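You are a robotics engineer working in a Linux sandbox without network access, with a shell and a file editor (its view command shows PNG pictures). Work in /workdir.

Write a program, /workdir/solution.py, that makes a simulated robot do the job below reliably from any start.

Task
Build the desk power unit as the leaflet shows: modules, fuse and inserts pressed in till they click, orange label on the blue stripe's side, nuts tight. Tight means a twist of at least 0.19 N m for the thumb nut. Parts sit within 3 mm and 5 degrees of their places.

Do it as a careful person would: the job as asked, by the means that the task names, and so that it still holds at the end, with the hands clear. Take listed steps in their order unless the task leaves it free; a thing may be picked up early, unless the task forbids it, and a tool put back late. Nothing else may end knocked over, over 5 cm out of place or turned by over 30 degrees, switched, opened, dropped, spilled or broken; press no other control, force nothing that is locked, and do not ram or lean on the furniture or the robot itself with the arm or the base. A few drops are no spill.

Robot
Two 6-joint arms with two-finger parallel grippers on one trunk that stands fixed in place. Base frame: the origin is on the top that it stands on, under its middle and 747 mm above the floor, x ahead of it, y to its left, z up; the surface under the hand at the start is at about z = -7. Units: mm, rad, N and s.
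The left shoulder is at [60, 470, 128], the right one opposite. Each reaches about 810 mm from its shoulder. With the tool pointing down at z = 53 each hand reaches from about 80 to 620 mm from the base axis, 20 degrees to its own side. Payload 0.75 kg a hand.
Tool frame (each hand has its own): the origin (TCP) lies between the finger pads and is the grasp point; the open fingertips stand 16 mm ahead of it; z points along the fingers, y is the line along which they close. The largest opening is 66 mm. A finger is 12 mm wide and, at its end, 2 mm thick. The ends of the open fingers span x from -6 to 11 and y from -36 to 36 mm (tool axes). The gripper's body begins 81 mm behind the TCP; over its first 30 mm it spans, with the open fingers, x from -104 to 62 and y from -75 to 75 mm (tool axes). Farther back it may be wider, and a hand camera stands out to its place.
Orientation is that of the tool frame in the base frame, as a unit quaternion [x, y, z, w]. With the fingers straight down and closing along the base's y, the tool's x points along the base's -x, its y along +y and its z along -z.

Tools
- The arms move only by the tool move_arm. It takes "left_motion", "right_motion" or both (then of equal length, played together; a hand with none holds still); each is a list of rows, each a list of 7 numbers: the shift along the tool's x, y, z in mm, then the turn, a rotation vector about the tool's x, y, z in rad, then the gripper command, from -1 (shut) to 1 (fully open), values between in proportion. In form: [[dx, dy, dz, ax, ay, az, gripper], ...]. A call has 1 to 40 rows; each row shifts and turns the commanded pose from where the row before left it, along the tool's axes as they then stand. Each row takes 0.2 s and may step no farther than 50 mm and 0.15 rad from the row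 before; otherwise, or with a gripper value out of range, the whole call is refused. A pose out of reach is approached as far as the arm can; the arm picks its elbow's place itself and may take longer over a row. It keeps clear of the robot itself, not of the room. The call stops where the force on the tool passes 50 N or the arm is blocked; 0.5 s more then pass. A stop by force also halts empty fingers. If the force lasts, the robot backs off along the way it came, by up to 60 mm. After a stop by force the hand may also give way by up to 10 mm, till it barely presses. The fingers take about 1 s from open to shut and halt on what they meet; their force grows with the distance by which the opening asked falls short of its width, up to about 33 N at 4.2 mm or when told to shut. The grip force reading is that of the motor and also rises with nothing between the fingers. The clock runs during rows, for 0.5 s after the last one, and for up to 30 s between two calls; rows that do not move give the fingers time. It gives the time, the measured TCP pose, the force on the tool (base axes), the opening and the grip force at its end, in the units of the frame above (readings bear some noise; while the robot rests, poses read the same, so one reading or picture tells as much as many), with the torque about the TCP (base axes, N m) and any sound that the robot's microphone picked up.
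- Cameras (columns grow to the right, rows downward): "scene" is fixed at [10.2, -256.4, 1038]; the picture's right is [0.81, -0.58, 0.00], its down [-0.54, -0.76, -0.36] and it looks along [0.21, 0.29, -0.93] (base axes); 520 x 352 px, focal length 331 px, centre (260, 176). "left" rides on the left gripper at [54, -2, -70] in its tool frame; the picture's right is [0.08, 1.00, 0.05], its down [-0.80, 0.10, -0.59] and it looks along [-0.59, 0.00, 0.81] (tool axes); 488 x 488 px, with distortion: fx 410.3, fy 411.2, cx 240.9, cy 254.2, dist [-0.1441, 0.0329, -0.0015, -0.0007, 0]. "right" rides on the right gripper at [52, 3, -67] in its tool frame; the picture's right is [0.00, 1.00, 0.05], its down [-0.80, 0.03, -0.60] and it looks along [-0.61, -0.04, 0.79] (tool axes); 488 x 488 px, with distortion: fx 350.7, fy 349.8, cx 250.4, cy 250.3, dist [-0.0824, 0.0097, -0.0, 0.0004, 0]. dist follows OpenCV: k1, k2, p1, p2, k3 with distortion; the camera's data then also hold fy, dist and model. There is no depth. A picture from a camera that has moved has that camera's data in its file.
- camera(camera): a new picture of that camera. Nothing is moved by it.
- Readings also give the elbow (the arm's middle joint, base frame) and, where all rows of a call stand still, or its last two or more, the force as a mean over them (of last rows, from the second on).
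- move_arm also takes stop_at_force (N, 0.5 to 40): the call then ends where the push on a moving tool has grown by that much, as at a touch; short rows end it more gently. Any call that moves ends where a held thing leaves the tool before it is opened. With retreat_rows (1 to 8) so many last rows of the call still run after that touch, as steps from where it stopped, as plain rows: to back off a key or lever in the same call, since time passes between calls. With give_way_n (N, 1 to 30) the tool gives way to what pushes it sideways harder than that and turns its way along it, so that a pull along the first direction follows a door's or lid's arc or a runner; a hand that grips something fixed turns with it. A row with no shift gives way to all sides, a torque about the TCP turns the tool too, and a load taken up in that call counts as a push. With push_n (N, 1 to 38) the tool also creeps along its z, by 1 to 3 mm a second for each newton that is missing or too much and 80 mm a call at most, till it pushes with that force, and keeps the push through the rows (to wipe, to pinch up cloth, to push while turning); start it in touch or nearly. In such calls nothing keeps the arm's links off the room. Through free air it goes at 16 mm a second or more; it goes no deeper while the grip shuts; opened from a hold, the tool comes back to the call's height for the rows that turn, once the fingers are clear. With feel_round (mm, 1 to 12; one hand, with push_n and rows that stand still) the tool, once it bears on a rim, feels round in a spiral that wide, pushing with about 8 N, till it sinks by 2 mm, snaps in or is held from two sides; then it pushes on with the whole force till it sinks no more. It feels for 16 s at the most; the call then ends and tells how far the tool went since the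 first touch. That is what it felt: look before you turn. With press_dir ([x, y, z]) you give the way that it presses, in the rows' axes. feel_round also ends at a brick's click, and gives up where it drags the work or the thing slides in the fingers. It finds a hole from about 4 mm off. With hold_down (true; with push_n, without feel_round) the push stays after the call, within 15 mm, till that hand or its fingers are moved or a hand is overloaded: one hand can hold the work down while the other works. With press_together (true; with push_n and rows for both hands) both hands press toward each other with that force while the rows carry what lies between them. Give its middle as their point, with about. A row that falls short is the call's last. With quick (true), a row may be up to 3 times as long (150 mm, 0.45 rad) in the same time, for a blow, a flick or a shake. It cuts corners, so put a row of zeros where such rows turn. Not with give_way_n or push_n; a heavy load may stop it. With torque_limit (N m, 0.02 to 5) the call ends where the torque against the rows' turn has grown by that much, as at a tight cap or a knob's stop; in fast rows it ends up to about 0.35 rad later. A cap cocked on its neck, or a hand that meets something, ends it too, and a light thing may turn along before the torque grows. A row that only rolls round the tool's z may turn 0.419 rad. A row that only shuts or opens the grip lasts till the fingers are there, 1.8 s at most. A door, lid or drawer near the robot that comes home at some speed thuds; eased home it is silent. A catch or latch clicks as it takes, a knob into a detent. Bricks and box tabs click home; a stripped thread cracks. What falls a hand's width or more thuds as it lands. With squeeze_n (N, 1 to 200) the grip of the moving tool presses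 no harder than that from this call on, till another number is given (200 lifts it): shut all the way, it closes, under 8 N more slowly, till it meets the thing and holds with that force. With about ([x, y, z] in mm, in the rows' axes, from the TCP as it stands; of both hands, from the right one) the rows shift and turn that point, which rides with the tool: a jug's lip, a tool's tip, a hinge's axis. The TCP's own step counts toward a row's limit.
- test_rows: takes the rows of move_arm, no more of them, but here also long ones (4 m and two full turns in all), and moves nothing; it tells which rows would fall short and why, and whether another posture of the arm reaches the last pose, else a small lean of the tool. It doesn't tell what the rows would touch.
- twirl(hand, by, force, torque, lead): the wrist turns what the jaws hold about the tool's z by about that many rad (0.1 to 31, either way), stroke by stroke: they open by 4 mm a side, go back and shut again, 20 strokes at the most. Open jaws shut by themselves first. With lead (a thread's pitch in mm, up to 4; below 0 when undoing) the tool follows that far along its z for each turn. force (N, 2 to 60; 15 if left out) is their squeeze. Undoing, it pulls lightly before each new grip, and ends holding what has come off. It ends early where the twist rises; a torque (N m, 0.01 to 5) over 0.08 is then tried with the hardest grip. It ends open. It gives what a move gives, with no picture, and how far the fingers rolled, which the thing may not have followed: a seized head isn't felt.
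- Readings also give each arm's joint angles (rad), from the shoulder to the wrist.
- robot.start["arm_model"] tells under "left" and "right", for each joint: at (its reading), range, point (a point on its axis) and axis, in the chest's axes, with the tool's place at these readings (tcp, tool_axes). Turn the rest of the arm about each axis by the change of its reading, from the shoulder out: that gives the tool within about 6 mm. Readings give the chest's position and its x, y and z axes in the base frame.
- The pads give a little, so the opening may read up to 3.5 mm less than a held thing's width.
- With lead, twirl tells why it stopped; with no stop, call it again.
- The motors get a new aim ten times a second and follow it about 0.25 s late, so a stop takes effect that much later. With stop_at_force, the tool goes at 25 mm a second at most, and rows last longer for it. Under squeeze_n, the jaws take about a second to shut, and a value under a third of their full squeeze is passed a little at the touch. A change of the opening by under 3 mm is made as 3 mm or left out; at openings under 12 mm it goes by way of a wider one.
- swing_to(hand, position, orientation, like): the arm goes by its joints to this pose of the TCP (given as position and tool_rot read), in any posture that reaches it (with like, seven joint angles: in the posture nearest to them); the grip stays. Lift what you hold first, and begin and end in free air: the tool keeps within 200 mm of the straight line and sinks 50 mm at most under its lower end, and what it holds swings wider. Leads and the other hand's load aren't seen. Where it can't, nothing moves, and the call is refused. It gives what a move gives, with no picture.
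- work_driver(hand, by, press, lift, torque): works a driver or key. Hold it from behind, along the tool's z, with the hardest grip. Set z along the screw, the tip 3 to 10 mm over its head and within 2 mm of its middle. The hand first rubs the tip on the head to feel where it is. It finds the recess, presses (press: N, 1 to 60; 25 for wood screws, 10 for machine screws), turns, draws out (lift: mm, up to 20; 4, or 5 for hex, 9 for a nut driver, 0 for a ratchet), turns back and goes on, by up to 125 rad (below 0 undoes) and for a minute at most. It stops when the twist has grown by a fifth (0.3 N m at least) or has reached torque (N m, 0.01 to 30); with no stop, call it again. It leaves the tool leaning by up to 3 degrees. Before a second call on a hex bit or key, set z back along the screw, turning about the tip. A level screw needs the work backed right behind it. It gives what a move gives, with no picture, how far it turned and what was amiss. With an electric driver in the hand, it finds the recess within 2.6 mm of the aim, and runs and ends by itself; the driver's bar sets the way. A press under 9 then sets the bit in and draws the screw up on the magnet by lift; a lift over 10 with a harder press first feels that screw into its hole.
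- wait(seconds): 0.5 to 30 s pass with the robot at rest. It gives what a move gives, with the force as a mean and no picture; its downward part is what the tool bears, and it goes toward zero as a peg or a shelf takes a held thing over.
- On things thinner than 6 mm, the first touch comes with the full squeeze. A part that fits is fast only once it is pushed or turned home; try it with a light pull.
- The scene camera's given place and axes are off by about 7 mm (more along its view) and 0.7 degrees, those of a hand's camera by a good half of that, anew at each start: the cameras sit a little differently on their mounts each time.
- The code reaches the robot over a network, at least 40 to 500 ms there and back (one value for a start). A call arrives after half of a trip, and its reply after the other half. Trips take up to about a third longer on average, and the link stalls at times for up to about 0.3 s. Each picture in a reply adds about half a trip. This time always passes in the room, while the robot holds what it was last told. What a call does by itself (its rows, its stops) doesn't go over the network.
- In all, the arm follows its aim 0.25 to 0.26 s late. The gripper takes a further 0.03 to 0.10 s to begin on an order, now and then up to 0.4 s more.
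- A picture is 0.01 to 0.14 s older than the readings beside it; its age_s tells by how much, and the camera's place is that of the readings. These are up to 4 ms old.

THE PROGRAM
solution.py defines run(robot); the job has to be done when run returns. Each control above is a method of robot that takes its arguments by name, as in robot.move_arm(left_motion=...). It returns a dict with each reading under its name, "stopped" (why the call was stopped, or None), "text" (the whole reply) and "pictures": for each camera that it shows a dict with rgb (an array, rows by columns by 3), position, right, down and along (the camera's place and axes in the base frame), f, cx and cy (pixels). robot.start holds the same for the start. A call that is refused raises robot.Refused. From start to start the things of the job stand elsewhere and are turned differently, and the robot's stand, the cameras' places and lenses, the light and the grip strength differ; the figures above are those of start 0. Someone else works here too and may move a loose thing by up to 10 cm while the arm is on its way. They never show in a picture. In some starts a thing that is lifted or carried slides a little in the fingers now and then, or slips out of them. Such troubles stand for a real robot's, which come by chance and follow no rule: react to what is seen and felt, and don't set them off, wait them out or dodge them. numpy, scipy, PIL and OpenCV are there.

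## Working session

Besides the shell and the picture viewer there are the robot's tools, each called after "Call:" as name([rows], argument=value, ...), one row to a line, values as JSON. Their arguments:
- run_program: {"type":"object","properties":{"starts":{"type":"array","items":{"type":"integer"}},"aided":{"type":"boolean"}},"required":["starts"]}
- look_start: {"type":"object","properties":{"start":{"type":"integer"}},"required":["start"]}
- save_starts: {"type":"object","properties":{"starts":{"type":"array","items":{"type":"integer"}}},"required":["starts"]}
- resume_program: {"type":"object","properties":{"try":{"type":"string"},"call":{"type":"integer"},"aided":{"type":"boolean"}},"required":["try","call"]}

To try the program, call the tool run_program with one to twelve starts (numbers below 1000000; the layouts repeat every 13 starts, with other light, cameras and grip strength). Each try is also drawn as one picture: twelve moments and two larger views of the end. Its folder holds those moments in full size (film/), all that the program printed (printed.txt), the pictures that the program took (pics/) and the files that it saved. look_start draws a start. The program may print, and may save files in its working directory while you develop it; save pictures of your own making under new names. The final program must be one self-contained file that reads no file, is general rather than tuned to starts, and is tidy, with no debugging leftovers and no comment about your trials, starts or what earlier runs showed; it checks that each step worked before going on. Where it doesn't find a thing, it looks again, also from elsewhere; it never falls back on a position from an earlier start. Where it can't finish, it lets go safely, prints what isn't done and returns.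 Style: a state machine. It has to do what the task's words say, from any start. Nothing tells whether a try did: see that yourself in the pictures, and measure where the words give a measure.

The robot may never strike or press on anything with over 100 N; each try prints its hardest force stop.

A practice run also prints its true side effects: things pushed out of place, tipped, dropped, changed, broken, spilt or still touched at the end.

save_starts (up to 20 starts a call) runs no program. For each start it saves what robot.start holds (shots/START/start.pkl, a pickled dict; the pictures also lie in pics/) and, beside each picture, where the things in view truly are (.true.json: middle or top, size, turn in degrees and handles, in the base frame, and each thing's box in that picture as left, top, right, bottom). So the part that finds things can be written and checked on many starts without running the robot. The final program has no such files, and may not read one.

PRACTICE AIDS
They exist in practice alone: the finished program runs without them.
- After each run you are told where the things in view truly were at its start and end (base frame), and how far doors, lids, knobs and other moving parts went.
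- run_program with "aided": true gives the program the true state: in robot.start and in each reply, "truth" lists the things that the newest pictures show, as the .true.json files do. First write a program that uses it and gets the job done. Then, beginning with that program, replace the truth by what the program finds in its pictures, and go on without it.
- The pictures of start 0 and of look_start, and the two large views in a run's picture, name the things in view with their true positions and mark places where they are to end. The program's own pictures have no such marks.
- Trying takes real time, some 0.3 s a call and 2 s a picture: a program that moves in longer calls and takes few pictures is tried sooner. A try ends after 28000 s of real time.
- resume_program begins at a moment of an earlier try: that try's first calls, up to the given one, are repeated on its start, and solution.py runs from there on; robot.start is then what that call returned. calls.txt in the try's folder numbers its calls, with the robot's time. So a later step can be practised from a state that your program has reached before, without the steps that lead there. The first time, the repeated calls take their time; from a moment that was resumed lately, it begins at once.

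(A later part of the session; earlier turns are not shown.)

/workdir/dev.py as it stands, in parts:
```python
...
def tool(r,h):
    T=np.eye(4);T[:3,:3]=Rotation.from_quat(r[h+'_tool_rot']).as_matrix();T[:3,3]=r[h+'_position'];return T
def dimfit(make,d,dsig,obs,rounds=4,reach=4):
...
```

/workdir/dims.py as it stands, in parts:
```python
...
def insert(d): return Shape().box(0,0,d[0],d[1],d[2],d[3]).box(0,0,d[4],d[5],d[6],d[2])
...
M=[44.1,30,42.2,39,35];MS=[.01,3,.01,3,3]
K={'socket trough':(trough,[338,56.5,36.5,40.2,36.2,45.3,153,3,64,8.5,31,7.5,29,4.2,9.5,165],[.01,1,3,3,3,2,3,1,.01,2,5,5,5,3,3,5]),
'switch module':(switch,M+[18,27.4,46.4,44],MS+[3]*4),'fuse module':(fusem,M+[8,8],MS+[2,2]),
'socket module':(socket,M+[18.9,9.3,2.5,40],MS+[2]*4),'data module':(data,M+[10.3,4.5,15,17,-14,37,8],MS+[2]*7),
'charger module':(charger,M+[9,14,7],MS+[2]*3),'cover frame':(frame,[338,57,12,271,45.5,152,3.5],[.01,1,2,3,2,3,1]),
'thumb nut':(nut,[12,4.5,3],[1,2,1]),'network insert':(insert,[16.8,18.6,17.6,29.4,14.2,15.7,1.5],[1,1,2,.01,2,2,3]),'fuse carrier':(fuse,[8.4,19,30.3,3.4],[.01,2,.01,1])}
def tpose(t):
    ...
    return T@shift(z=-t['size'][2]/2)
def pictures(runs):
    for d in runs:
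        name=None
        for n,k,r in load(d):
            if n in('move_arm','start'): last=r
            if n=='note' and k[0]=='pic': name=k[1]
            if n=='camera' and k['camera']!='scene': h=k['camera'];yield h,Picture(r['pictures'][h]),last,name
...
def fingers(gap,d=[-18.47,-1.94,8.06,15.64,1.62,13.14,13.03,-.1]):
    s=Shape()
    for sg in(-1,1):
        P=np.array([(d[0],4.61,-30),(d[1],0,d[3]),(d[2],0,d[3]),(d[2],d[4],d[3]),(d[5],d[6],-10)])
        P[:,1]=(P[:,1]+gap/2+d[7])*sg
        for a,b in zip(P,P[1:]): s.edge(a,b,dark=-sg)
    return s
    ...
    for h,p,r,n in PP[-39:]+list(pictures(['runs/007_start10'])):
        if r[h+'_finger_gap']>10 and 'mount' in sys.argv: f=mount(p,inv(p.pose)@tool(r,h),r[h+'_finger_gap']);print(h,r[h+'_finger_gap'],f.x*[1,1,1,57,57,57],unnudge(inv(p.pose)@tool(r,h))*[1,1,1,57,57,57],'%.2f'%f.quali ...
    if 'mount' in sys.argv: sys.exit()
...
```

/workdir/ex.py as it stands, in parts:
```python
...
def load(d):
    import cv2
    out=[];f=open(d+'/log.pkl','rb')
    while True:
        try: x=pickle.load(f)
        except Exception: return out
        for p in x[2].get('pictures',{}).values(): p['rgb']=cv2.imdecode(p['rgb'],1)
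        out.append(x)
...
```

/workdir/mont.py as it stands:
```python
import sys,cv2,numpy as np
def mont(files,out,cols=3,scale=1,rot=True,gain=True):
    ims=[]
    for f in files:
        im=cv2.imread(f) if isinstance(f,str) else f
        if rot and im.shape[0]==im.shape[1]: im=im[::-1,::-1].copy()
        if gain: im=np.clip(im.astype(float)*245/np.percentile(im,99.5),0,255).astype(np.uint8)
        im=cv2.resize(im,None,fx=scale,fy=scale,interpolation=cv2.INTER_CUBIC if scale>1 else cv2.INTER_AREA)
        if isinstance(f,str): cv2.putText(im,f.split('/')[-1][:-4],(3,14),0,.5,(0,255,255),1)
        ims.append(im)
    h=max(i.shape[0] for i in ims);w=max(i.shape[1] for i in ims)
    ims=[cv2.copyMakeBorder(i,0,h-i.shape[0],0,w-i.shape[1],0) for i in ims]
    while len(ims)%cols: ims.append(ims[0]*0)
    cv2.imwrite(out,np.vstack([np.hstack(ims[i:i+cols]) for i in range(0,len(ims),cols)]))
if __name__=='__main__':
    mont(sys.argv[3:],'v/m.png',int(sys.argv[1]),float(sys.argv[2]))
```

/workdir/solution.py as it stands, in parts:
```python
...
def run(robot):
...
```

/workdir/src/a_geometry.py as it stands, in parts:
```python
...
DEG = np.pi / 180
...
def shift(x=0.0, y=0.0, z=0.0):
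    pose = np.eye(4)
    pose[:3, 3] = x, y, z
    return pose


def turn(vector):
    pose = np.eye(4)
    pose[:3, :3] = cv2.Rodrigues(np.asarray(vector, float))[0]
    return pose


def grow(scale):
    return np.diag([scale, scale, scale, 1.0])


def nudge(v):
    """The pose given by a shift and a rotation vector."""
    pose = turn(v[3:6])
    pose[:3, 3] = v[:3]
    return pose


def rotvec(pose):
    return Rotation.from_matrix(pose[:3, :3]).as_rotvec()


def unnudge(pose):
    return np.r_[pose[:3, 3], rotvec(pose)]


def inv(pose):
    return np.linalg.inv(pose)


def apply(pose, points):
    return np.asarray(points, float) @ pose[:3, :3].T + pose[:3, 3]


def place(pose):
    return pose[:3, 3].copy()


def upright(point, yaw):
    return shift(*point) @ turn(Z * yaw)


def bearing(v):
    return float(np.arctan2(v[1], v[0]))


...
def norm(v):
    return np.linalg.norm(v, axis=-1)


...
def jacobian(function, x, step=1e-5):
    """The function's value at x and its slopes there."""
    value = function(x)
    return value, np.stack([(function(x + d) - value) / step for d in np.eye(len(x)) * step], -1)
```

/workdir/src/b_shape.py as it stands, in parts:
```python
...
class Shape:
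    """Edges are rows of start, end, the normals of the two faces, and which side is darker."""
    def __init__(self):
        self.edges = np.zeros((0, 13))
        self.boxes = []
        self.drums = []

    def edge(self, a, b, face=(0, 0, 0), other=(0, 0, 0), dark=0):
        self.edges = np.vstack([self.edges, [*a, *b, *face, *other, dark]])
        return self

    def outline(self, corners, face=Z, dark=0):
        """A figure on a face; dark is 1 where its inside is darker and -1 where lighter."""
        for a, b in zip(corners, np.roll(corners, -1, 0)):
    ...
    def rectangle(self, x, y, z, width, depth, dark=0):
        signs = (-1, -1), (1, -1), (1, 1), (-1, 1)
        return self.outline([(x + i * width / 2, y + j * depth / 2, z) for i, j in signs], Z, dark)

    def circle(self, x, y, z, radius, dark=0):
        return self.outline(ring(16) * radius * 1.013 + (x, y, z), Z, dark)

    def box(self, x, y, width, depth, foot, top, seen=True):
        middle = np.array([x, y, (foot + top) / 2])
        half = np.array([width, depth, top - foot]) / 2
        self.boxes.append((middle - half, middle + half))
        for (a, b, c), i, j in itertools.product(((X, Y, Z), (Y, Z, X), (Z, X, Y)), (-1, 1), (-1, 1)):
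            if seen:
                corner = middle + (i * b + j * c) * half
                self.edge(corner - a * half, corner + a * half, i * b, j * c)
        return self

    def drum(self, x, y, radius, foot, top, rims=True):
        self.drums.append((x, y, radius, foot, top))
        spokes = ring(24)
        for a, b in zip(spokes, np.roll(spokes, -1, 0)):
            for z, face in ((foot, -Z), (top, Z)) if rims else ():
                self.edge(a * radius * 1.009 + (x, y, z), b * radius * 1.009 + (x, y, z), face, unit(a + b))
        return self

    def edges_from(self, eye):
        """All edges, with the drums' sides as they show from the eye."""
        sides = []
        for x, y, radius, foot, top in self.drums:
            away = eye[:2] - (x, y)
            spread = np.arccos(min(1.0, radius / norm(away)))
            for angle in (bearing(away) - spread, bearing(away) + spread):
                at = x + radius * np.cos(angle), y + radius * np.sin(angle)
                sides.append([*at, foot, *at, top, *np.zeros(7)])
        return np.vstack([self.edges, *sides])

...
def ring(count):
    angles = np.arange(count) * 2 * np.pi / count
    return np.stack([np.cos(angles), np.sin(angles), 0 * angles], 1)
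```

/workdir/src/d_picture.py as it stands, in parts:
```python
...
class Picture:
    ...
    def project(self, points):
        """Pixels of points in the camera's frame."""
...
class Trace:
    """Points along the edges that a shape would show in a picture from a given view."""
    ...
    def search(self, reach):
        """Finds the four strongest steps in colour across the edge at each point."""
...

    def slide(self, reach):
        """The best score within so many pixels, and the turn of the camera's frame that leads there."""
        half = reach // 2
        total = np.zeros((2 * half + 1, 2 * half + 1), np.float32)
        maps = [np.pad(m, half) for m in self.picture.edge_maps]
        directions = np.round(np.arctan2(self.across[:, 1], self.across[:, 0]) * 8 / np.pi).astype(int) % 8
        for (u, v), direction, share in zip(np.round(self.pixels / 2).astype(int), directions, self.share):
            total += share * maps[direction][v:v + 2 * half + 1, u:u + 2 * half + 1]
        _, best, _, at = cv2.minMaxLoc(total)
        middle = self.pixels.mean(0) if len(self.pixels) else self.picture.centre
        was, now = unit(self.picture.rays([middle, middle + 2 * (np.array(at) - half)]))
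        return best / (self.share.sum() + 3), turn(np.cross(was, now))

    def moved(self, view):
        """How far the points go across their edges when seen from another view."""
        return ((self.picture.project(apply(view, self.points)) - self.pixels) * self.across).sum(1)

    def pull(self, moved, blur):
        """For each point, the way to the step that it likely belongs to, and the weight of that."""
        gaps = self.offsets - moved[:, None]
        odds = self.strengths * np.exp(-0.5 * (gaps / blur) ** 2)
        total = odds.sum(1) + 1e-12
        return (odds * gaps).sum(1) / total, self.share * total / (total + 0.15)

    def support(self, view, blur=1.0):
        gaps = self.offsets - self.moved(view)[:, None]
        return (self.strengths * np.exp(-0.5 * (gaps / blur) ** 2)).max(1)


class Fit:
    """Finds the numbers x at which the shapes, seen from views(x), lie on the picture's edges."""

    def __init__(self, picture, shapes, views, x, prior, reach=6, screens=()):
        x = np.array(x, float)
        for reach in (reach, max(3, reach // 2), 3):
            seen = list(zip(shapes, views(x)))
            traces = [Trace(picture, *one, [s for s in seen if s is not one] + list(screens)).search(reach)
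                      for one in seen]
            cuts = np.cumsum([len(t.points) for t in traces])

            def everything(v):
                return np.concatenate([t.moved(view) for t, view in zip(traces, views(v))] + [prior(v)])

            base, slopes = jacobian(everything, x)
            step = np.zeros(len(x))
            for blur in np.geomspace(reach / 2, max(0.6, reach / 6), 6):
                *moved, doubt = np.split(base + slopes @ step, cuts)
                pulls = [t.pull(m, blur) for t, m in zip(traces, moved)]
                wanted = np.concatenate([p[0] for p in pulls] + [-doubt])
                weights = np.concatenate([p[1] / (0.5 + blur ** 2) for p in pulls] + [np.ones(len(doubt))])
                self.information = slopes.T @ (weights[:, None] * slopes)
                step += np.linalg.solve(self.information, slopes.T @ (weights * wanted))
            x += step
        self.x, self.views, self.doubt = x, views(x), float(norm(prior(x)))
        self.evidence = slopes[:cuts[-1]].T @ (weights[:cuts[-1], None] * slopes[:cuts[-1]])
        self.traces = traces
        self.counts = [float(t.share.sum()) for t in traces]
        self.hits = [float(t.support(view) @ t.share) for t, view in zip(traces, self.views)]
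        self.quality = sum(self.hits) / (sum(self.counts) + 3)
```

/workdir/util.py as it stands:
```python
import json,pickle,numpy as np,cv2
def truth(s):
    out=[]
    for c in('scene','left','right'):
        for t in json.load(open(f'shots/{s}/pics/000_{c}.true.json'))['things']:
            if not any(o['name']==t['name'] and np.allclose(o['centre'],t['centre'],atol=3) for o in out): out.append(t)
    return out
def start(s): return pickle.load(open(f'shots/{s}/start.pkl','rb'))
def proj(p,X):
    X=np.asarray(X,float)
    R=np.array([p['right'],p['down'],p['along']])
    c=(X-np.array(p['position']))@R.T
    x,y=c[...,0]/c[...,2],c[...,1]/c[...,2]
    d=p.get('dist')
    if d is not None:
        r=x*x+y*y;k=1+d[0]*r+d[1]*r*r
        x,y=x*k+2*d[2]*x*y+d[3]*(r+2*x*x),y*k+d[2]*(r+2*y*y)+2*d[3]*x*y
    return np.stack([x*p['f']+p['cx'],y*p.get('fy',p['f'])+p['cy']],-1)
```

View /workdir/v/m.png

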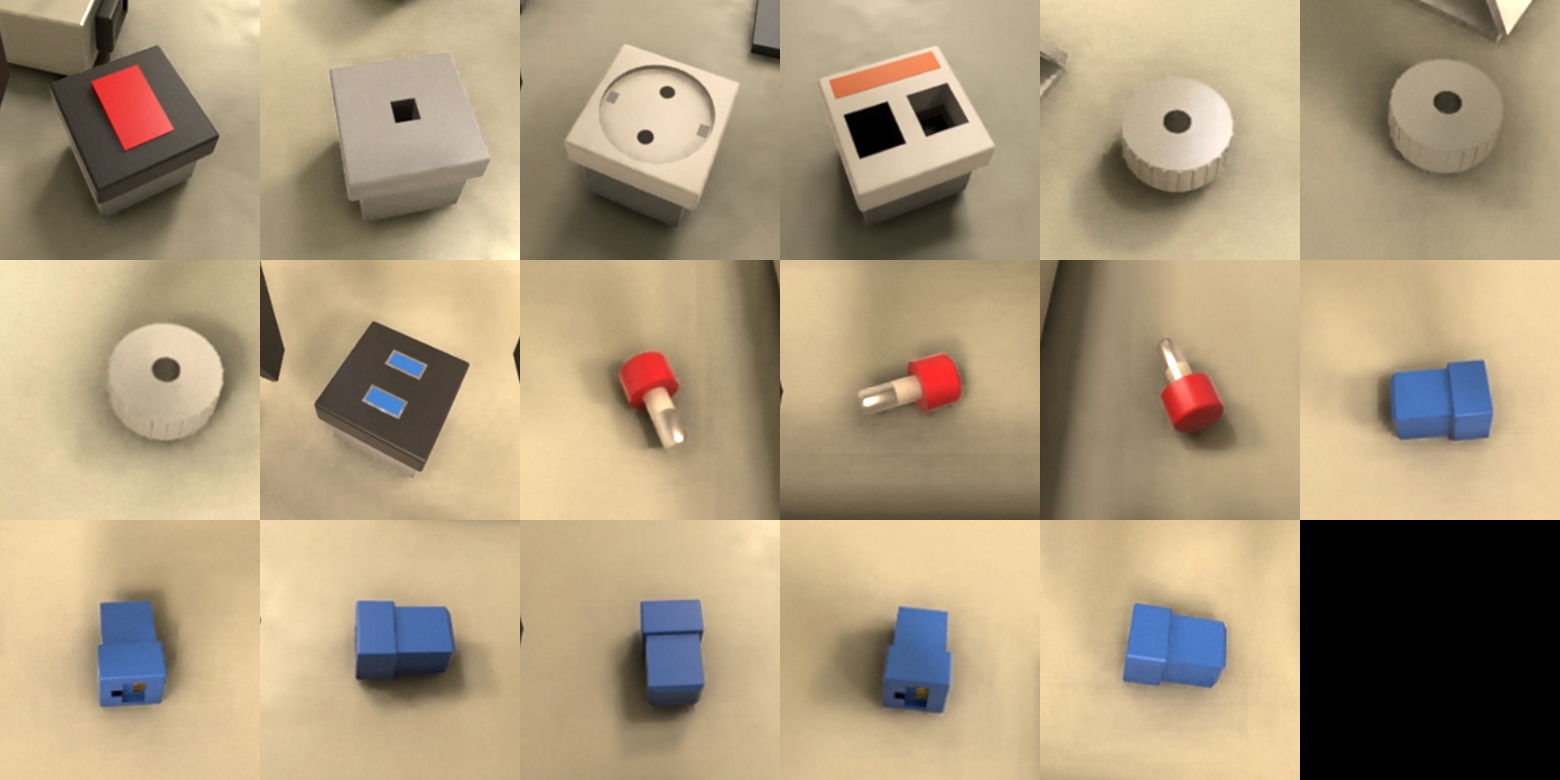

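```bash
cd /workdir; mkdir -p old; cp -r src old/src_ctx1
python3 - <<'E'
import re
p='src/b_shape.py';s=open(p).read()
s=s.replace('''    def edges_from(self, eye):''','''    def joined(self, other, at):
        """This shape with another one set on it."""
        both = Shape()
        both.edges = np.vstack([self.edges, other.edges + np.r_[at, at, np.zeros(7)]])
        both.boxes = self.boxes + [(low + at, high + at) for low, high in other.boxes]
        both.drums = self.drums + [np.add(drum, (at[0], at[1], 0, at[2], at[2])) for drum in other.drums]
        both.spots = self.spots + [(point + at, colour) for point, colour in other.spots]
        return both

    @functools.cached_property
    def hull(self):
        """The corners of the solids."""
        corners = [list(itertools.product(*zip(low, high))) for low, high in self.boxes]
        rims = [ring(16) * radius + (x, y, z) for x, y, radius, *ends in self.drums for z in ends]
        return np.vstack(corners + rims)

    def edges_from(self, eye):''')
s=s.replace('''        self.drums = []
''','''        self.drums = []
        self.spots = []

    def paint(self, colour, *points):
        """Notes the colour that shows at these points."""
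        self.spots += [(np.array(point, float), colour) for point in points]
        return self
''')
s=s.replace('''    def box(self, x, y, width, depth, foot, top, seen=True):
''','''    def box(self, x, y, width, depth, foot, top, seen=True, solid=True):
''').replace('''        self.boxes.append((middle - half, middle + half))
''','''        if solid:
            self.boxes.append((middle - half, middle + half))
''')
open(p,'w').write(s)
p='src/d_picture.py';s=open(p).read()
a=s.index('    def slide(self, reach):');b=s.index('    def moved(self, view):')
s=s[:a]+'''    def slides(self, slopes, count):
        """The best few places for the pixels, which move by slopes times numbers of spread one."""
        drift = slopes.mean(0)
        half = int(np.clip(1.6 * norm(drift).max(), 3, 45))
        offsets = 2.0 * np.stack(np.meshgrid(*[np.arange(-half, half + 1)] * 2), -1)
        unlikely = (offsets @ inv(drift @ drift.T + 4 * np.eye(2)) * offsets).sum(2)
        forms, sizes, _ = np.linalg.svd((slopes - drift).reshape(-1, slopes.shape[2]), full_matrices=False)
        grids = [np.linspace(-2.4, 2.4, 2 * min(most, int(size / np.sqrt(len(slopes)))) + 3)[1:-1]
                 for size, most in zip(sizes, (4, 3, 1))]
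        maps = np.pad(self.picture.edge_maps, ((0, 0), (half, half), (half, half)))
        directions = np.round(np.arctan2(self.across[:, 1], self.across[:, 0]) * 8 / np.pi).astype(int) % 8
        some = slice(None, None, 1 + len(slopes) // 120)
        found = []
        for amounts in itertools.product(*grids):
            pixels = self.pixels + (forms[:, :3] @ (sizes[:3] * amounts)).reshape(-1, 2)
            cells = np.clip(np.round(pixels / 2), 0, self.picture.size // 2 - 1).astype(int)
            total = sum(share * maps[direction, v:v + 2 * half + 1, u:u + 2 * half + 1]
                        for (u, v), direction, share in zip(cells[some], directions[some], self.share[some]))
            score = total / self.share[some].sum() - 0.008 * (unlikely + np.square(amounts).sum())
            found.append((score.max(), pixels + offsets[np.unravel_index(score.argmax(), score.shape)]))
        return [pixels for _, pixels in sorted(found, key=lambda one: -one[0])[:count]]

'''+s[b:]
s=s[:s.index('class Fit:')]+'''class Fit:
    """Finds the numbers x, each of spread one, at which a shape seen from view(x) lies on the picture's edges."""

    def __init__(self, picture, shape, view, x, reach=6, screens=()):
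        x = np.array(x, float)
        for reach in (reach, max(3, reach // 2), 3):
            trace = Trace(picture, shape, view(x), screens).search(reach)
            _, slopes = jacobian(lambda v: trace.moved(view(v)), x)
            step = np.zeros(len(x))
            for blur in np.geomspace(reach / 2, max(0.6, reach / 6), 6):
                wanted, weights = trace.pull(slopes @ step, blur)
                weights = weights / (0.5 + blur ** 2) / np.sqrt(1 + weights.sum() / 40)
                self.information = slopes.T @ (weights[:, None] * slopes) + np.eye(len(x))
                step += np.linalg.solve(self.information, slopes.T @ (weights * wanted) - x - step)
            x += step
        self.x, self.view, self.trace, self.count = x, view(x), trace, trace.share.sum()
        self.quality = trace.support(self.view) @ trace.share / (self.count + 3)
        self.merit = self.quality - 0.003 * x @ x


def fit_anywhere(picture, shape, view, size, screens=()):
    """The best fit within the spread of the numbers, or None where too little of the shape would show."""
    trace = Trace(picture, shape, view(np.zeros(size)), screens)
    if len(trace.points) < 8:
        return None
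    _, slopes = jacobian(lambda x: picture.project(apply(view(x), trace.points)), np.zeros(size))
    flat = slopes.reshape(-1, size) / np.sqrt(len(slopes))
    undo = np.linalg.solve(flat.T @ flat + np.eye(size), flat.T) / np.sqrt(len(slopes))
    starts = [undo @ (pixels - trace.pixels).ravel() for pixels in trace.slides(slopes, 2)]
    return max((Fit(picture, shape, view, x, 6, screens) for x in [*starts, np.zeros(size)]), key=lambda fit: fit.merit)
'''
open(p,'w').write(s)
E
cat > src/c_parts.py <<'E'
# --------------------------------------------------------------------------------------
# The parts at their nominal size. A part's frame lies under its middle; once it is built in, its x runs
# along the trough, away from the cable gland, and the blue stripe is on the side of its -y.
# --------------------------------------------------------------------------------------

RIM, PITCH, STUD_X, STUD_TOP = 36.46, 45.29, 153.2, 64.0
PLATE_FOOT, PLATE_TOP, FRAME_TOP = 29.4, 42.2, 11.8


def corners(x, y, z):
    return [(i * x, j * y, z) for i in (-1, 1) for j in (-1, 1)]


def trough_shape():
    shape = Shape().box(0, 0, 338, 56.45, 0, RIM).box(-173.3, 0, 8.6, 30.8, 7.6, 29)
    for bay in range(6):
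        shape.rectangle((bay - 2.5) * PITCH, 0, RIM, 40.2, 36.2)
    for x in (-STUD_X, STUD_X):
        shape.drum(x, 0, 3, RIM, STUD_TOP, rims=False)
    stripe = [(x, -28.23, z) for x, z in ((-165.5, 4.2), (165.5, 4.2), (165.5, 9.5), (-165.5, 9.5))]
    return shape.outline(stripe, -Y, 1)


def module_shape(colour):
    shape = Shape().box(0, 0, 44.1, 44.1, PLATE_FOOT, PLATE_TOP).box(0, 0, 39.6, 35.8, 1, PLATE_FOOT)
    return shape.paint(colour, *corners(20, 18, PLATE_TOP))


def switch_shape():
    rocker = [(-8.95, -13.8, 46.7), (8.95, -13.8, 46.7), (8.95, 13.8, 44.1), (-8.95, 13.8, 44.1)]
    return module_shape("dark").outline(rocker).paint("red", *corners(4, 9, 45.4))


def fuse_module_shape():
    shape = module_shape("grey").rectangle(0, 0, PLATE_TOP, 8.3, 8.3, 1)
    return shape.paint("dark", *corners(1, 1, PLATE_TOP)).paint("grey", *corners(10, 10, PLATE_TOP))


def socket_shape():
    shape = module_shape("white").circle(0, 0, PLATE_TOP, 18.9).paint("white", (0, 7, 40.4), (0, -7, 40.4))
    shape.boxes[0][1][2] = 40.3
    for x in (-9.44, 9.44):
        shape.circle(x, 0, 40.4, 2.57, 1).paint("dark", (x, 0, 40.4))
    return shape


def data_shape():
    shape = module_shape("white").rectangle(0, -15.66, PLATE_TOP, 37.6, 8, 1)
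    for x in (-10.68, 10.68):
        shape.rectangle(x, 3.19, PLATE_TOP, 14.76, 16.41, 1)
        shape.paint("dark", (x, 3.19, PLATE_TOP)).paint("orange", (x, -15.66, PLATE_TOP))
    return shape


def charger_shape():
    shape = module_shape("dark").paint("blue", *corners(3.5, 8.97, PLATE_TOP)).paint("dark", (0, 0, PLATE_TOP))
    return shape.rectangle(0, 8.97, PLATE_TOP, 15.25, 7.83, -1).rectangle(0, -8.97, PLATE_TOP, 15.25, 7.83, -1)


def insert_shape():
    shape = Shape().box(0, 0, 16.93, 18.43, 18.1, 29.4).box(0, 0, 14.03, 15.93, 1.25, 18.1)
    return shape.paint("blue", *(ring(4) * (7.1, 8, 0) + Z * 6), *(ring(4) * (8.5, 9.3, 0) + Z * 24))


def carrier_shape():
    shape = Shape().drum(0, 0, 8.4, 18.5, 30.3).drum(0, 0, 4, 5, 18.5, rims=False)
    return shape.paint("red", *(ring(6) * 8.5 + Z * 24.4), (0, 0, 30.3))


def frame_shape():
    shape = Shape().box(0, 0, 338, 56.4, 0, FRAME_TOP, solid=False).rectangle(0, 0, FRAME_TOP, 272.7, 45.8)
    for side in (-1, 1):
        shape.box(side * 152.7, 0, 32.6, 56.4, 0, FRAME_TOP, seen=False)
        shape.box(0, side * 25.55, 338, 5.3, 0, FRAME_TOP, seen=False).circle(side * STUD_X, 0, FRAME_TOP, 3.33)
    return shape.paint("dark", *corners(150, 16, FRAME_TOP), *corners(50, 25.5, FRAME_TOP))


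def nut_shape():
    shape = Shape().drum(0, 0, 12.8, 4.1, 13.7).drum(0, 0, 7, 0, 4.1, rims=False).circle(0, 0, 13.7, 3.2, 1)
    return shape.paint("grey", *corners(6, 6, 13.7)).paint("dark", (0, 0, 13.7), (0, 0, 13.7))


def finger_shape(gap):
    shape = Shape()
    for side in (-1, 1):
        outline = np.array([(-18.47, 4.61, -30), (-1.94, 0, 15.64), (8.06, 0, 15.64), (8.06, 1.62, 15.64),
                            (13.14, 13.03, -10)])
        outline = (outline + Y * (gap / 2 - 0.1)) * (1, side, 1)
        for a, b in zip(outline, outline[1:]):
            shape.edge(a, b, dark=-side)
    return shape


class Kind:
    """period: the turn about its z after which it looks the same; head: the height at which it is gripped."""

    def __init__(self, name, shape, period, head, leans=()):
        self.name, self.shape, self.period, self.head = name, shape, period * DEG, head
        self.top = shape.edges[:, 2].max()
        self.faces = [np.eye(4)] + [self.lying(lean * DEG, spin * DEG) for lean, spin in leans]

    def lying(self, lean, spin):
        """Its pose over a point of the table when it is spun about its z and then tipped over."""
        pose = turn(Y * -lean) @ turn(Z * spin) @ shift(z=-self.top / 2)
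        return shift(z=-apply(pose, self.shape.hull)[:, 2].min()) @ pose


TROUGH = Kind("socket trough", trough_shape(), 360, 0)
SWITCH = Kind("switch module", switch_shape(), 360, 37)
FUSE_MODULE = Kind("fuse module", fuse_module_shape(), 180, 37)
SOCKET = Kind("socket module", socket_shape(), 180, 37)
DATA = Kind("data module", data_shape(), 360, 37)
CHARGER = Kind("charger module", charger_shape(), 180, 37)
INSERT = Kind("network insert", insert_shape(), 360, 24, [(85, 0)])
CARRIER = Kind("fuse carrier", carrier_shape(), 180, 24.4, [(91, 0), (76, 0)])
FRAME = Kind("cover frame", frame_shape(), 180, 7)
NUT = Kind("thumb nut", nut_shape(), 30, 9)
KINDS = TROUGH, FRAME, SWITCH, FUSE_MODULE, SOCKET, DATA, CHARGER, INSERT, CARRIER, NUT
E
cat > src/e_arm.py <<'E'
# --------------------------------------------------------------------------------------
# What is known, and how well: one Kalman filter over the arms' errors and the things' places.
# --------------------------------------------------------------------------------------


class Trouble(Exception):
    """A step did not work out."""


class Belief:
    TABLE, SIZE = 0, 1

    def __init__(self):
        self.x = np.array([-7.0, 1.0])
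        self.spread = np.diag([6.0, 0.04]) ** 2

    @property
    def table(self):
        return self.x[self.TABLE]

    @property
    def size(self):
        return self.x[self.SIZE]

    def add(self, doubts):
        slots = len(self.x) + np.arange(len(doubts))
        self.x, self.spread = np.pad(self.x, (0, len(slots))), np.pad(self.spread, (0, len(slots)))
        self.loosen(slots, doubts)
        return slots

    def loosen(self, slots, doubts, keep=1.0):
        self.x[slots] *= keep
        self.spread[slots] *= keep
        self.spread[:, slots] *= keep
        self.spread[slots, slots] += np.square(doubts)

    def root(self, slots):
        """The matrix that turns numbers of spread one into changes of x, as far as these slots tell them."""
        own = np.linalg.cholesky(self.spread[np.ix_(slots, slots)] + 1e-12 * np.eye(len(slots)))
        return self.spread[:, slots] @ inv(own).T

    def adopt(self, fit):
        self.x = self.x + fit.root @ fit.x
        self.spread += fit.root @ (inv(fit.information) - np.eye(len(fit.x))) @ fit.root.T


# --------------------------------------------------------------------------------------
# The arms.
# --------------------------------------------------------------------------------------

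DOWN = np.diag([-1.0, 1.0, -1.0, 1.0])
FULL_GAP = 66.0
PAD = np.array([3.0, 0.0, 10.5])
DEAD_BAND = np.array([0.2, 1.25, 0.5, 0.25, 0.3, 0.25]) * DEG
JOINT_ERROR = np.array([1.0, 0.8, 1.0, 2.0, 2.0, 2.0]) * DEG
JOINT_PLAY = np.array([0.25, 0.3, 0.4, 0.7, 0.7, 0.7]) * DEG
MOUNT_ERROR = np.array([2.2, 2.2, 4.4, 0.007, 0.007, 0.007])


class Arm:
    def __init__(self, robot, belief, name):
        self.robot, self.belief, self.name = robot, belief, name
        model = robot.start["arm_model"][name]
        _, shoulder, _, elbow, _, wrist, _ = np.array(model["point"], float)
        self.side = -np.sign(shoulder[1])
        self.shoulder = shoulder + robot.start["chest position"]
        self.upper, self.fore, self.hand = norm(np.diff([shoulder, elbow, wrist, model["tcp"]], axis=0))
        outward = turn(Z * self.side * model["at"][0])[:3, 0]
        self.bend = np.arctan2((elbow - shoulder) @ outward, (elbow - shoulder)[2]) - model["at"][1]
        self.low, self.high = np.delete(model["range"], 2, 0).T
        self.slots = belief.add(np.r_[JOINT_ERROR, JOINT_PLAY])
        self.way, self.grip, self.sounds, self.angles = np.zeros(6), 1.0, "", np.zeros(6)
        self.read(robot.start)
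        self.mount = self.find_mount(Picture(robot.start["pictures"][name]))

    def read(self, reply):
        self.reading = shift(*reply[self.name + "_position"])
        self.reading[:3, :3] = Rotation.from_quat(reply[self.name + "_tool_rot"]).as_matrix()
        before, self.angles = self.angles, self.inverse(self.reading)
        keep = 0.985 * np.exp(-norm(self.angles - before))
        self.belief.loosen(self.slots[6:], JOINT_PLAY * np.sqrt(1 - keep ** 2), keep)
        self.gap = reply[self.name + "_finger_gap"]
        self.force = np.array(reply.get(self.name + "_mean force", reply[self.name + "_contact_force"]))
        self.reply = reply

    def find_mount(self, picture):
        """The tool's pose as the hand's camera sees it, taken from the outline of the fingers."""
        given, shape = inv(picture.pose) @ self.reading, finger_shape(self.gap)

        def view(x):
            return nudge(x * MOUNT_ERROR) @ given

        trace = Trace(picture, shape, given).search(40)
        _, slopes = jacobian(lambda x: trace.moved(view(x)), np.zeros(6))
        grid = np.array(list(itertools.product(np.linspace(-3.5, 3.5, 21), repeat=3)))
        gaps = trace.offsets - (grid @ slopes[:, :3].T)[:, :, None]
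        best = (trace.strengths ** 2 * np.exp(-gaps ** 2 / 18)).max(2).sum(1).argmax()
        return Fit(picture, shape, view, np.r_[grid[best], 0, 0, 0], 10).view

    def snap(self):
        """A new picture of the hand's camera, with the fingers marked as covering it."""
        picture = Picture(self.robot.camera(camera=self.name)["pictures"][self.name])
        finger = np.array([(-30, 7.8, -62), (-18.5, 4.6, -30), (-2, 0, 15.7), (8, 0, 15.7), (8, 1.6, 15.7),
                           (13.1, 13, -10), (17, 22, -26), (24, 45, -40), (0, 45, -62)]) + Y * self.gap / 2
        for side in (-1, 1):
            outline = picture.project(apply(self.mount, finger * (1, side, 1)))
            cv2.fillPoly(picture.covered, [outline.round().astype(np.int32)], 1)
        picture.covered = cv2.dilate(picture.covered, np.ones((9, 9), np.uint8))
        return picture

    def forward(self, q):
        """The tool's pose at the joint angles q."""
        base = turn(Z * self.side * q[0])
        fore = base @ turn(Y * (q[1] + q[2]))
        pose = fore @ turn(Z * self.side * q[3]) @ turn(Y * q[4]) @ turn(Z * self.side * q[5])
        upper = base[:3, 0] * np.sin(q[1] + self.bend) + Z * np.cos(q[1] + self.bend)
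        pose[:3, 3] = self.shoulder + upper * self.upper + fore[:3, 2] * self.fore + pose[:3, 2] * self.hand
        return pose

    def inverse(self, pose):
        """The joint angles for a pose; the elbow comes out straight where it is out of reach."""
        wrist = pose[:3, 3] - pose[:3, 2] * self.hand - self.shoulder
        cosine = (wrist @ wrist - self.upper ** 2 - self.fore ** 2) / (2 * self.upper * self.fore)
        elbow = np.arccos(min(1.0, max(-1.0, cosine)))
        lean = np.arctan2(np.hypot(wrist[0], wrist[1]), wrist[2])
        lean -= np.arctan2(self.fore * np.sin(elbow), self.upper + self.fore * np.cos(elbow))
        rest = (turn(Z * bearing(wrist)) @ turn(Y * (lean + elbow))).T @ pose
        return np.array([self.side * bearing(wrist), lean - self.bend, elbow + self.bend,
                         self.side * bearing(rest[:, 2]), np.arccos(min(1.0, rest[2, 2])),
                         self.side * np.arctan2(rest[2, 1], -rest[2, 0])])

    def joints_at(self, x):
        return self.angles + x[self.slots[:6]] + x[self.slots[6:]]

    def pose_at(self, x):
        return self.forward(self.joints_at(x))

    @property
    def joints(self):
        return self.joints_at(self.belief.x)

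    @property
    def pose(self):
        return self.forward(self.joints)

    def slack(self, pose):
        """The least angle left to a joint's stop, to a straight elbow or to a straight wrist."""
        q = self.inverse(pose)
        return min((q - self.low).min(), (self.high - q).min(), q[2] - self.bend - 0.2, q[4] - 0.25)

    def call(self, control, **options):
        self.read(getattr(self.robot, control)(**options))
        self.sounds += "".join(line for line in self.reply["text"].splitlines() if line.startswith("sound"))
        return self.reply

    def play(self, poses, **options):
        """Sends the steps between the poses as rows; tells whether all of them were run."""
        rows = [[*unnudge(inv(a) @ b).tolist(), self.grip] for a, b in zip(poses, poses[1:])]
        for first in range(0, len(rows), 40):
            if self.call("move_arm", **{self.name + "_motion": rows[first:first + 40]}, **options)["stopped"]:
                return False
        return True

    def follow(self, path, pace=40.0, rest=1, **options):
        """Leads the joints through the path, at so many mm a row, taking up friction where one turns back."""
        path = np.array([self.joints, *path]) + self.angles - self.joints
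        aims = [path[0] + self.way * DEAD_BAND / 2]
        for a, b in zip(path, path[1:]):
            self.way = np.where(abs(b - a) > 0.02 * DEG, np.sign(b - a), self.way)
            aims += [q + self.way * DEAD_BAND / 2 for q in ((a, b) if len(aims) == 1 else (b,))]
        fine = np.vstack([np.linspace(a, b, 8, endpoint=False) for a, b in zip(aims, aims[1:])] + [aims[-1]])
        poses = [self.forward(q) for q in fine]
        steps = np.array([unnudge(inv(a) @ b) for a, b in zip(poses, poses[1:])])
        paces = np.where(np.arange(len(steps)) < 8, max(pace, 5.0), pace)
        effort = np.maximum(norm(steps[:, :3]) / paces, norm(steps[:, 3:]) / np.minimum(0.135, paces / 100))
        effort = np.r_[0, np.cumsum(effort + 1e-9)]
        count = int(np.ceil(effort[-1]))
        marks = np.r_[0, np.arange(count) + 0.6, count - 0.12, count] * effort[-1] / count
        rows = np.column_stack([np.interp(marks, effort, column) for column in fine.T])
        return self.play([self.forward(q) for q in [*rows, *rows[-1:].repeat(rest, 0)]], **options)

    def line(self, start, end):
        """Joint angles along the straight way between two poses."""
        twist = rotvec(inv(start) @ end)
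        count = 1 + int(max(norm(place(end) - place(start)) / 15, norm(twist) / 0.15))
        return [self.inverse(shift(*(place(end) - place(start)) * t) @ start @ turn(twist * t))
                for t in np.arange(1, count + 1) / count]

    def glide(self, pose, pace=20.0, **options):
        return self.follow(self.line(self.pose, pose), pace, **options)

    def settle(self, pose, point=PAD, within=0.4, tries=4):
        """Brings a point of the tool onto its place by small steps, sparing the stiff joints a turn back."""
        def miss(q):
            now = self.forward(q)
            return np.r_[(apply(now, point) - apply(pose, point)) * (1, 1, 0.3),
                         rotvec(now @ inv(pose)) / DEG * (0.25, 0.25, 0.6)]

        for _ in range(tries):
            error, slopes = jacobian(miss, self.joints)
            if norm(error) < within:
                return True
            choices = []
            for used in itertools.product((0, 1), repeat=6):
                some = slopes * used
                step = -np.linalg.solve(some.T @ some + np.eye(6) * (0.1 / DEG) ** 2, some.T @ error)
                scatter = norm(some.T) * DEAD_BAND * np.where(step * self.way < 0, 0.2, 0.05)
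                choices.append((norm(np.r_[error + some @ step, scatter]), step))
            step = min(choices, key=lambda choice: choice[0])[1]
            self.follow([self.joints + step], pace=max(0.5, norm(slopes @ step) / 3), rest=0)
        return False

    def set_gap(self, gap, **options):
        self.grip = float(np.clip((gap - 33.2) / 32.8, -1, 1))
        self.play([self.reading] * 2, **options)
E
cat > src/f_world.py <<'E'
# --------------------------------------------------------------------------------------
# The things on the bench.
# --------------------------------------------------------------------------------------


def doubts(across, up, tilt, spin):
    return np.array([across, across, up, tilt * DEG, tilt * DEG, spin * DEG])


class Thing:
    """A part that rests on the table or rides in a hand."""

    def __init__(self, belief, kind):
        self.belief, self.kind, self.shape = belief, kind, kind.shape
        self.slots = belief.add(np.zeros(6))
        self.holder, self.base, self.face = None, None, np.eye(4)

    def rest(self, spot, yaw, face, across=8.0, spin=6.0):
        self.holder, self.base, self.face = None, upright((*spot[:2], 0), yaw), face
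        self.belief.loosen(self.slots, doubts(across, 0.2, 0.03 if face[2, 2] == 1 else 1.5, spin), 0)

    def pose_at(self, x):
        ground = self.holder.pose_at(x) if self.holder else shift(z=x[Belief.TABLE])
        return ground @ self.base @ nudge(x[self.slots]) @ sized(self.face, x[Belief.SIZE])

    @property
    def pose(self):
        return self.pose_at(self.belief.x)

    def view_at(self, arm, x):
        """The map from the nominal shape into the frame of the arm's camera."""
        return arm.mount @ inv(arm.pose_at(x)) @ self.pose_at(x) @ grow(x[Belief.SIZE])

    def match(self, arm, picture, others=()):
        """Fits the thing to a picture that the arm has just taken."""
        belief = self.belief
        slots = [[Belief.TABLE, Belief.SIZE], self.slots] + [one.slots for one in {arm} ^ {self.holder} if one]
        root = belief.root(np.concatenate(slots))
        screens = [(other.shape, other.view_at(arm, belief.x)) for other in others if other is not self]
        fit = fit_anywhere(picture, self.shape, lambda x: self.view_at(arm, belief.x + root @ x), root.shape[1], screens)
        if fit:
            fit.root = root
        return fit
E
cat >> src/a_geometry.py <<'E'


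def sized(pose, scale):
    """The pose with its shift scaled."""
    return grow(scale) @ pose @ grow(1 / scale)
E
cat >> dev.py <<'E'
KIND={k.name:k for k in KINDS}
def tpose(t):
    T=upright(t['centre'],t['yaw']*DEG)
    if t['name']=='socket trough': T=T@shift(4.5)
    if t['tilt']>60: T=T@turn(Y*t['tilt']*DEG*(-1 if t['name'][0]=='n' else 1))
    return T@shift(z=-t['size'][2]/2)
def trest(t):
    k=KIND[t['name']];c=np.array(t['centre']);yaw=t['yaw']*DEG;face=k.faces[0]
    if k is TROUGH: c=apply(upright(c,yaw),(4.5,0,0))
    if t['tilt']>60: face=min(k.faces,key=lambda f:abs(np.arccos(f[2,2])/DEG-t['tilt']));yaw+=np.pi*(k is CARRIER)
    return c,yaw,face
class Replay:
    def __init__(s,d): s.L=load(d);s.start=s.L[0][2]
    def camera(s,camera): return s.now
    def pictures(s,arms):
        for n,k,r in s.L:
            if n=='note': s.note=k
            elif n=='camera':
                if k['camera']!='scene': s.now=r;a=arms[k['camera']];yield a,a.snap()
            else:
                for a in arms.values():
                    if a.name+'_motion' in k or k.get('hand')==a.name: a.read(r)
E
cat > /tmp/a.py <<'E'
import sys;sys.path.insert(0,'/workdir')
from dev import *
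d=sys.argv[1];R=Replay(d);B=Belief();A={h:Arm(R,B,h) for h in('left','right')}
T=[];rng=np.random.default_rng(0)
for t in util.truth(int(d.split('start')[1])):
    if t['name'] in KIND:
        o=Thing(B,KIND[t['name']]);c,y,f=trest(t);o.true=upright((*c[:2],t['foot_top_z'][0]),y)@f;o.rest(c+rng.normal(0,6,3),y+rng.normal(0,.04),f);T.append(o)
        if o.kind is TROUGH: print('true',t['size'][0]/346.6,t['foot_top_z'])
t0=time.time()
for a,p in R.pictures(A):
    s=''
    for o in T:
        t=Trace(p,o.shape,o.view_at(a,B.x))
        if len(t.points)<.6*t.whole and len(t.points)<100: continue
        f=o.match(a,p,T)
        if f:
            s+=' %s %.2f/%.1f'%(o.kind.name[:2]+o.kind.name[-2:],f.quality,norm(f.x))
            if f.quality>.45 and norm(f.x)<5: B.adopt(f)
    print(a.name[0],'z%.1f s%.3f'%(B.table,B.size),s)
print(np.sqrt(np.diag(B.spread))[:2]*[1,100],time.time()-t0)
for a in A.values(): print(B.x[a.slots[:6]]/DEG,np.sqrt(np.diag(B.spread))[a.slots[:6]]/DEG)
print([(o.kind.name[:6],(place(o.pose)-place(o.true))[:2].round(1).tolist()) for o in T])
E
python3 /tmp/a.py runs/011_start1
```

```text
true 1.0588574725908828 [-5.0, 62.0]
l z-4.9 s1.043  sogh 0.80/1.9 come 0.80/1.6
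l z-6.6 s1.054  sogh 0.69/1.5 come 0.66/1.5 swle 0.62/2.4 fule 0.67/1.0 sole 0.65/0.7 nert 0.67/0.5 nert 0.61/1.3 thut 0.55/0.6
l z-6.8 s1.054  come 0.79/0.6
l z-7.1 s1.054  sole 0.82/1.5 chle 0.81/0.8 fuer 0.67/1.1
l z-7.2 s1.053  sole 0.72/0.6 chle 0.65/1.3 fuer 0.64/0.4
l z-6.9 s1.051  sole 0.77/1.3
l z-6.7 s1.051  sole 0.84/0.5 dale 0.82/0.9 chle 0.81/0.4
l z-7.1 s1.051  sogh 0.72/1.1 fule 0.61/2.9
l z-7.6 s1.054  sogh 0.78/1.2 swle 0.70/1.9 fule 0.58/2.5 dale 0.84/1.5 chle 0.75/0.9 nert 0.64/0.2 nert 0.59/0.7 thut 0.58/0.5 thut 0.36/0.5
l z-7.6 s1.054 
r z-6.5 s1.054  sogh 0.73/2.1
r z-4.5 s1.051  sogh 0.69/1.4 come 0.94/1.2 fule 0.62/1.7 sole 0.64/1.5 dale 0.81/0.8 chle 0.79/0.8 nert 0.65/1.0
r z-4.4 s1.051  come 0.84/0.3
r z-4.6 s1.052  sole 0.88/0.9 nert 0.69/2.0 nert 0.71/0.9 thut 0.59/1.0
r z-4.8 s1.051  sole 0.71/0.5 nert 0.76/0.7 nert 0.67/0.7 thut 0.51/0.4
r z-4.7 s1.052  sole 0.84/0.4
r z-5.2 s1.052  sole 0.86/0.3 thut 0.48/1.9
r z-4.9 s1.053  sogh 0.83/0.9 swle 0.68/5.3 thut 0.52/1.1
r z-4.6 s1.052  sogh 0.88/0.8 swle 0.43/4.2 fule 0.63/1.4 dale 0.70/0.4 chle 0.74/0.3 thut 0.68/2.5
r z-4.6 s1.052  thut 0.55/0.3
[2.84 0.3 ] 6.34741735458374
[-0.07  0.12 -0.21  0.68 -0.45 -5.85] [0.23 0.26 0.57 0.28 0.57 0.35]
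[-1.3   0.04  0.23  3.6  -0.08 -2.19] [0.23 0.28 0.59 0.28 0.56 0.38]
[('socket', [-0.7, 0.2]), ('cover ', [-0.7, 0.6]), ('switch', [-2.1, 7.3]), ('fuse m', [-0.8, 0.1]), ('socket', [-0.2, 3.5]), ('socket', [-0.0, -0.1]), ('data m', [-0.4, -0.5]), ('charge', [0.3, -0.3]), ('fuse c', [-1.6, -2.1]), ('networ', [-0.3, 0.7]), ('networ', [0.0, 1.9]), ('thumb ', [0.0, 2.8]), ('thumb ', [-2.3, 0.5])]
```

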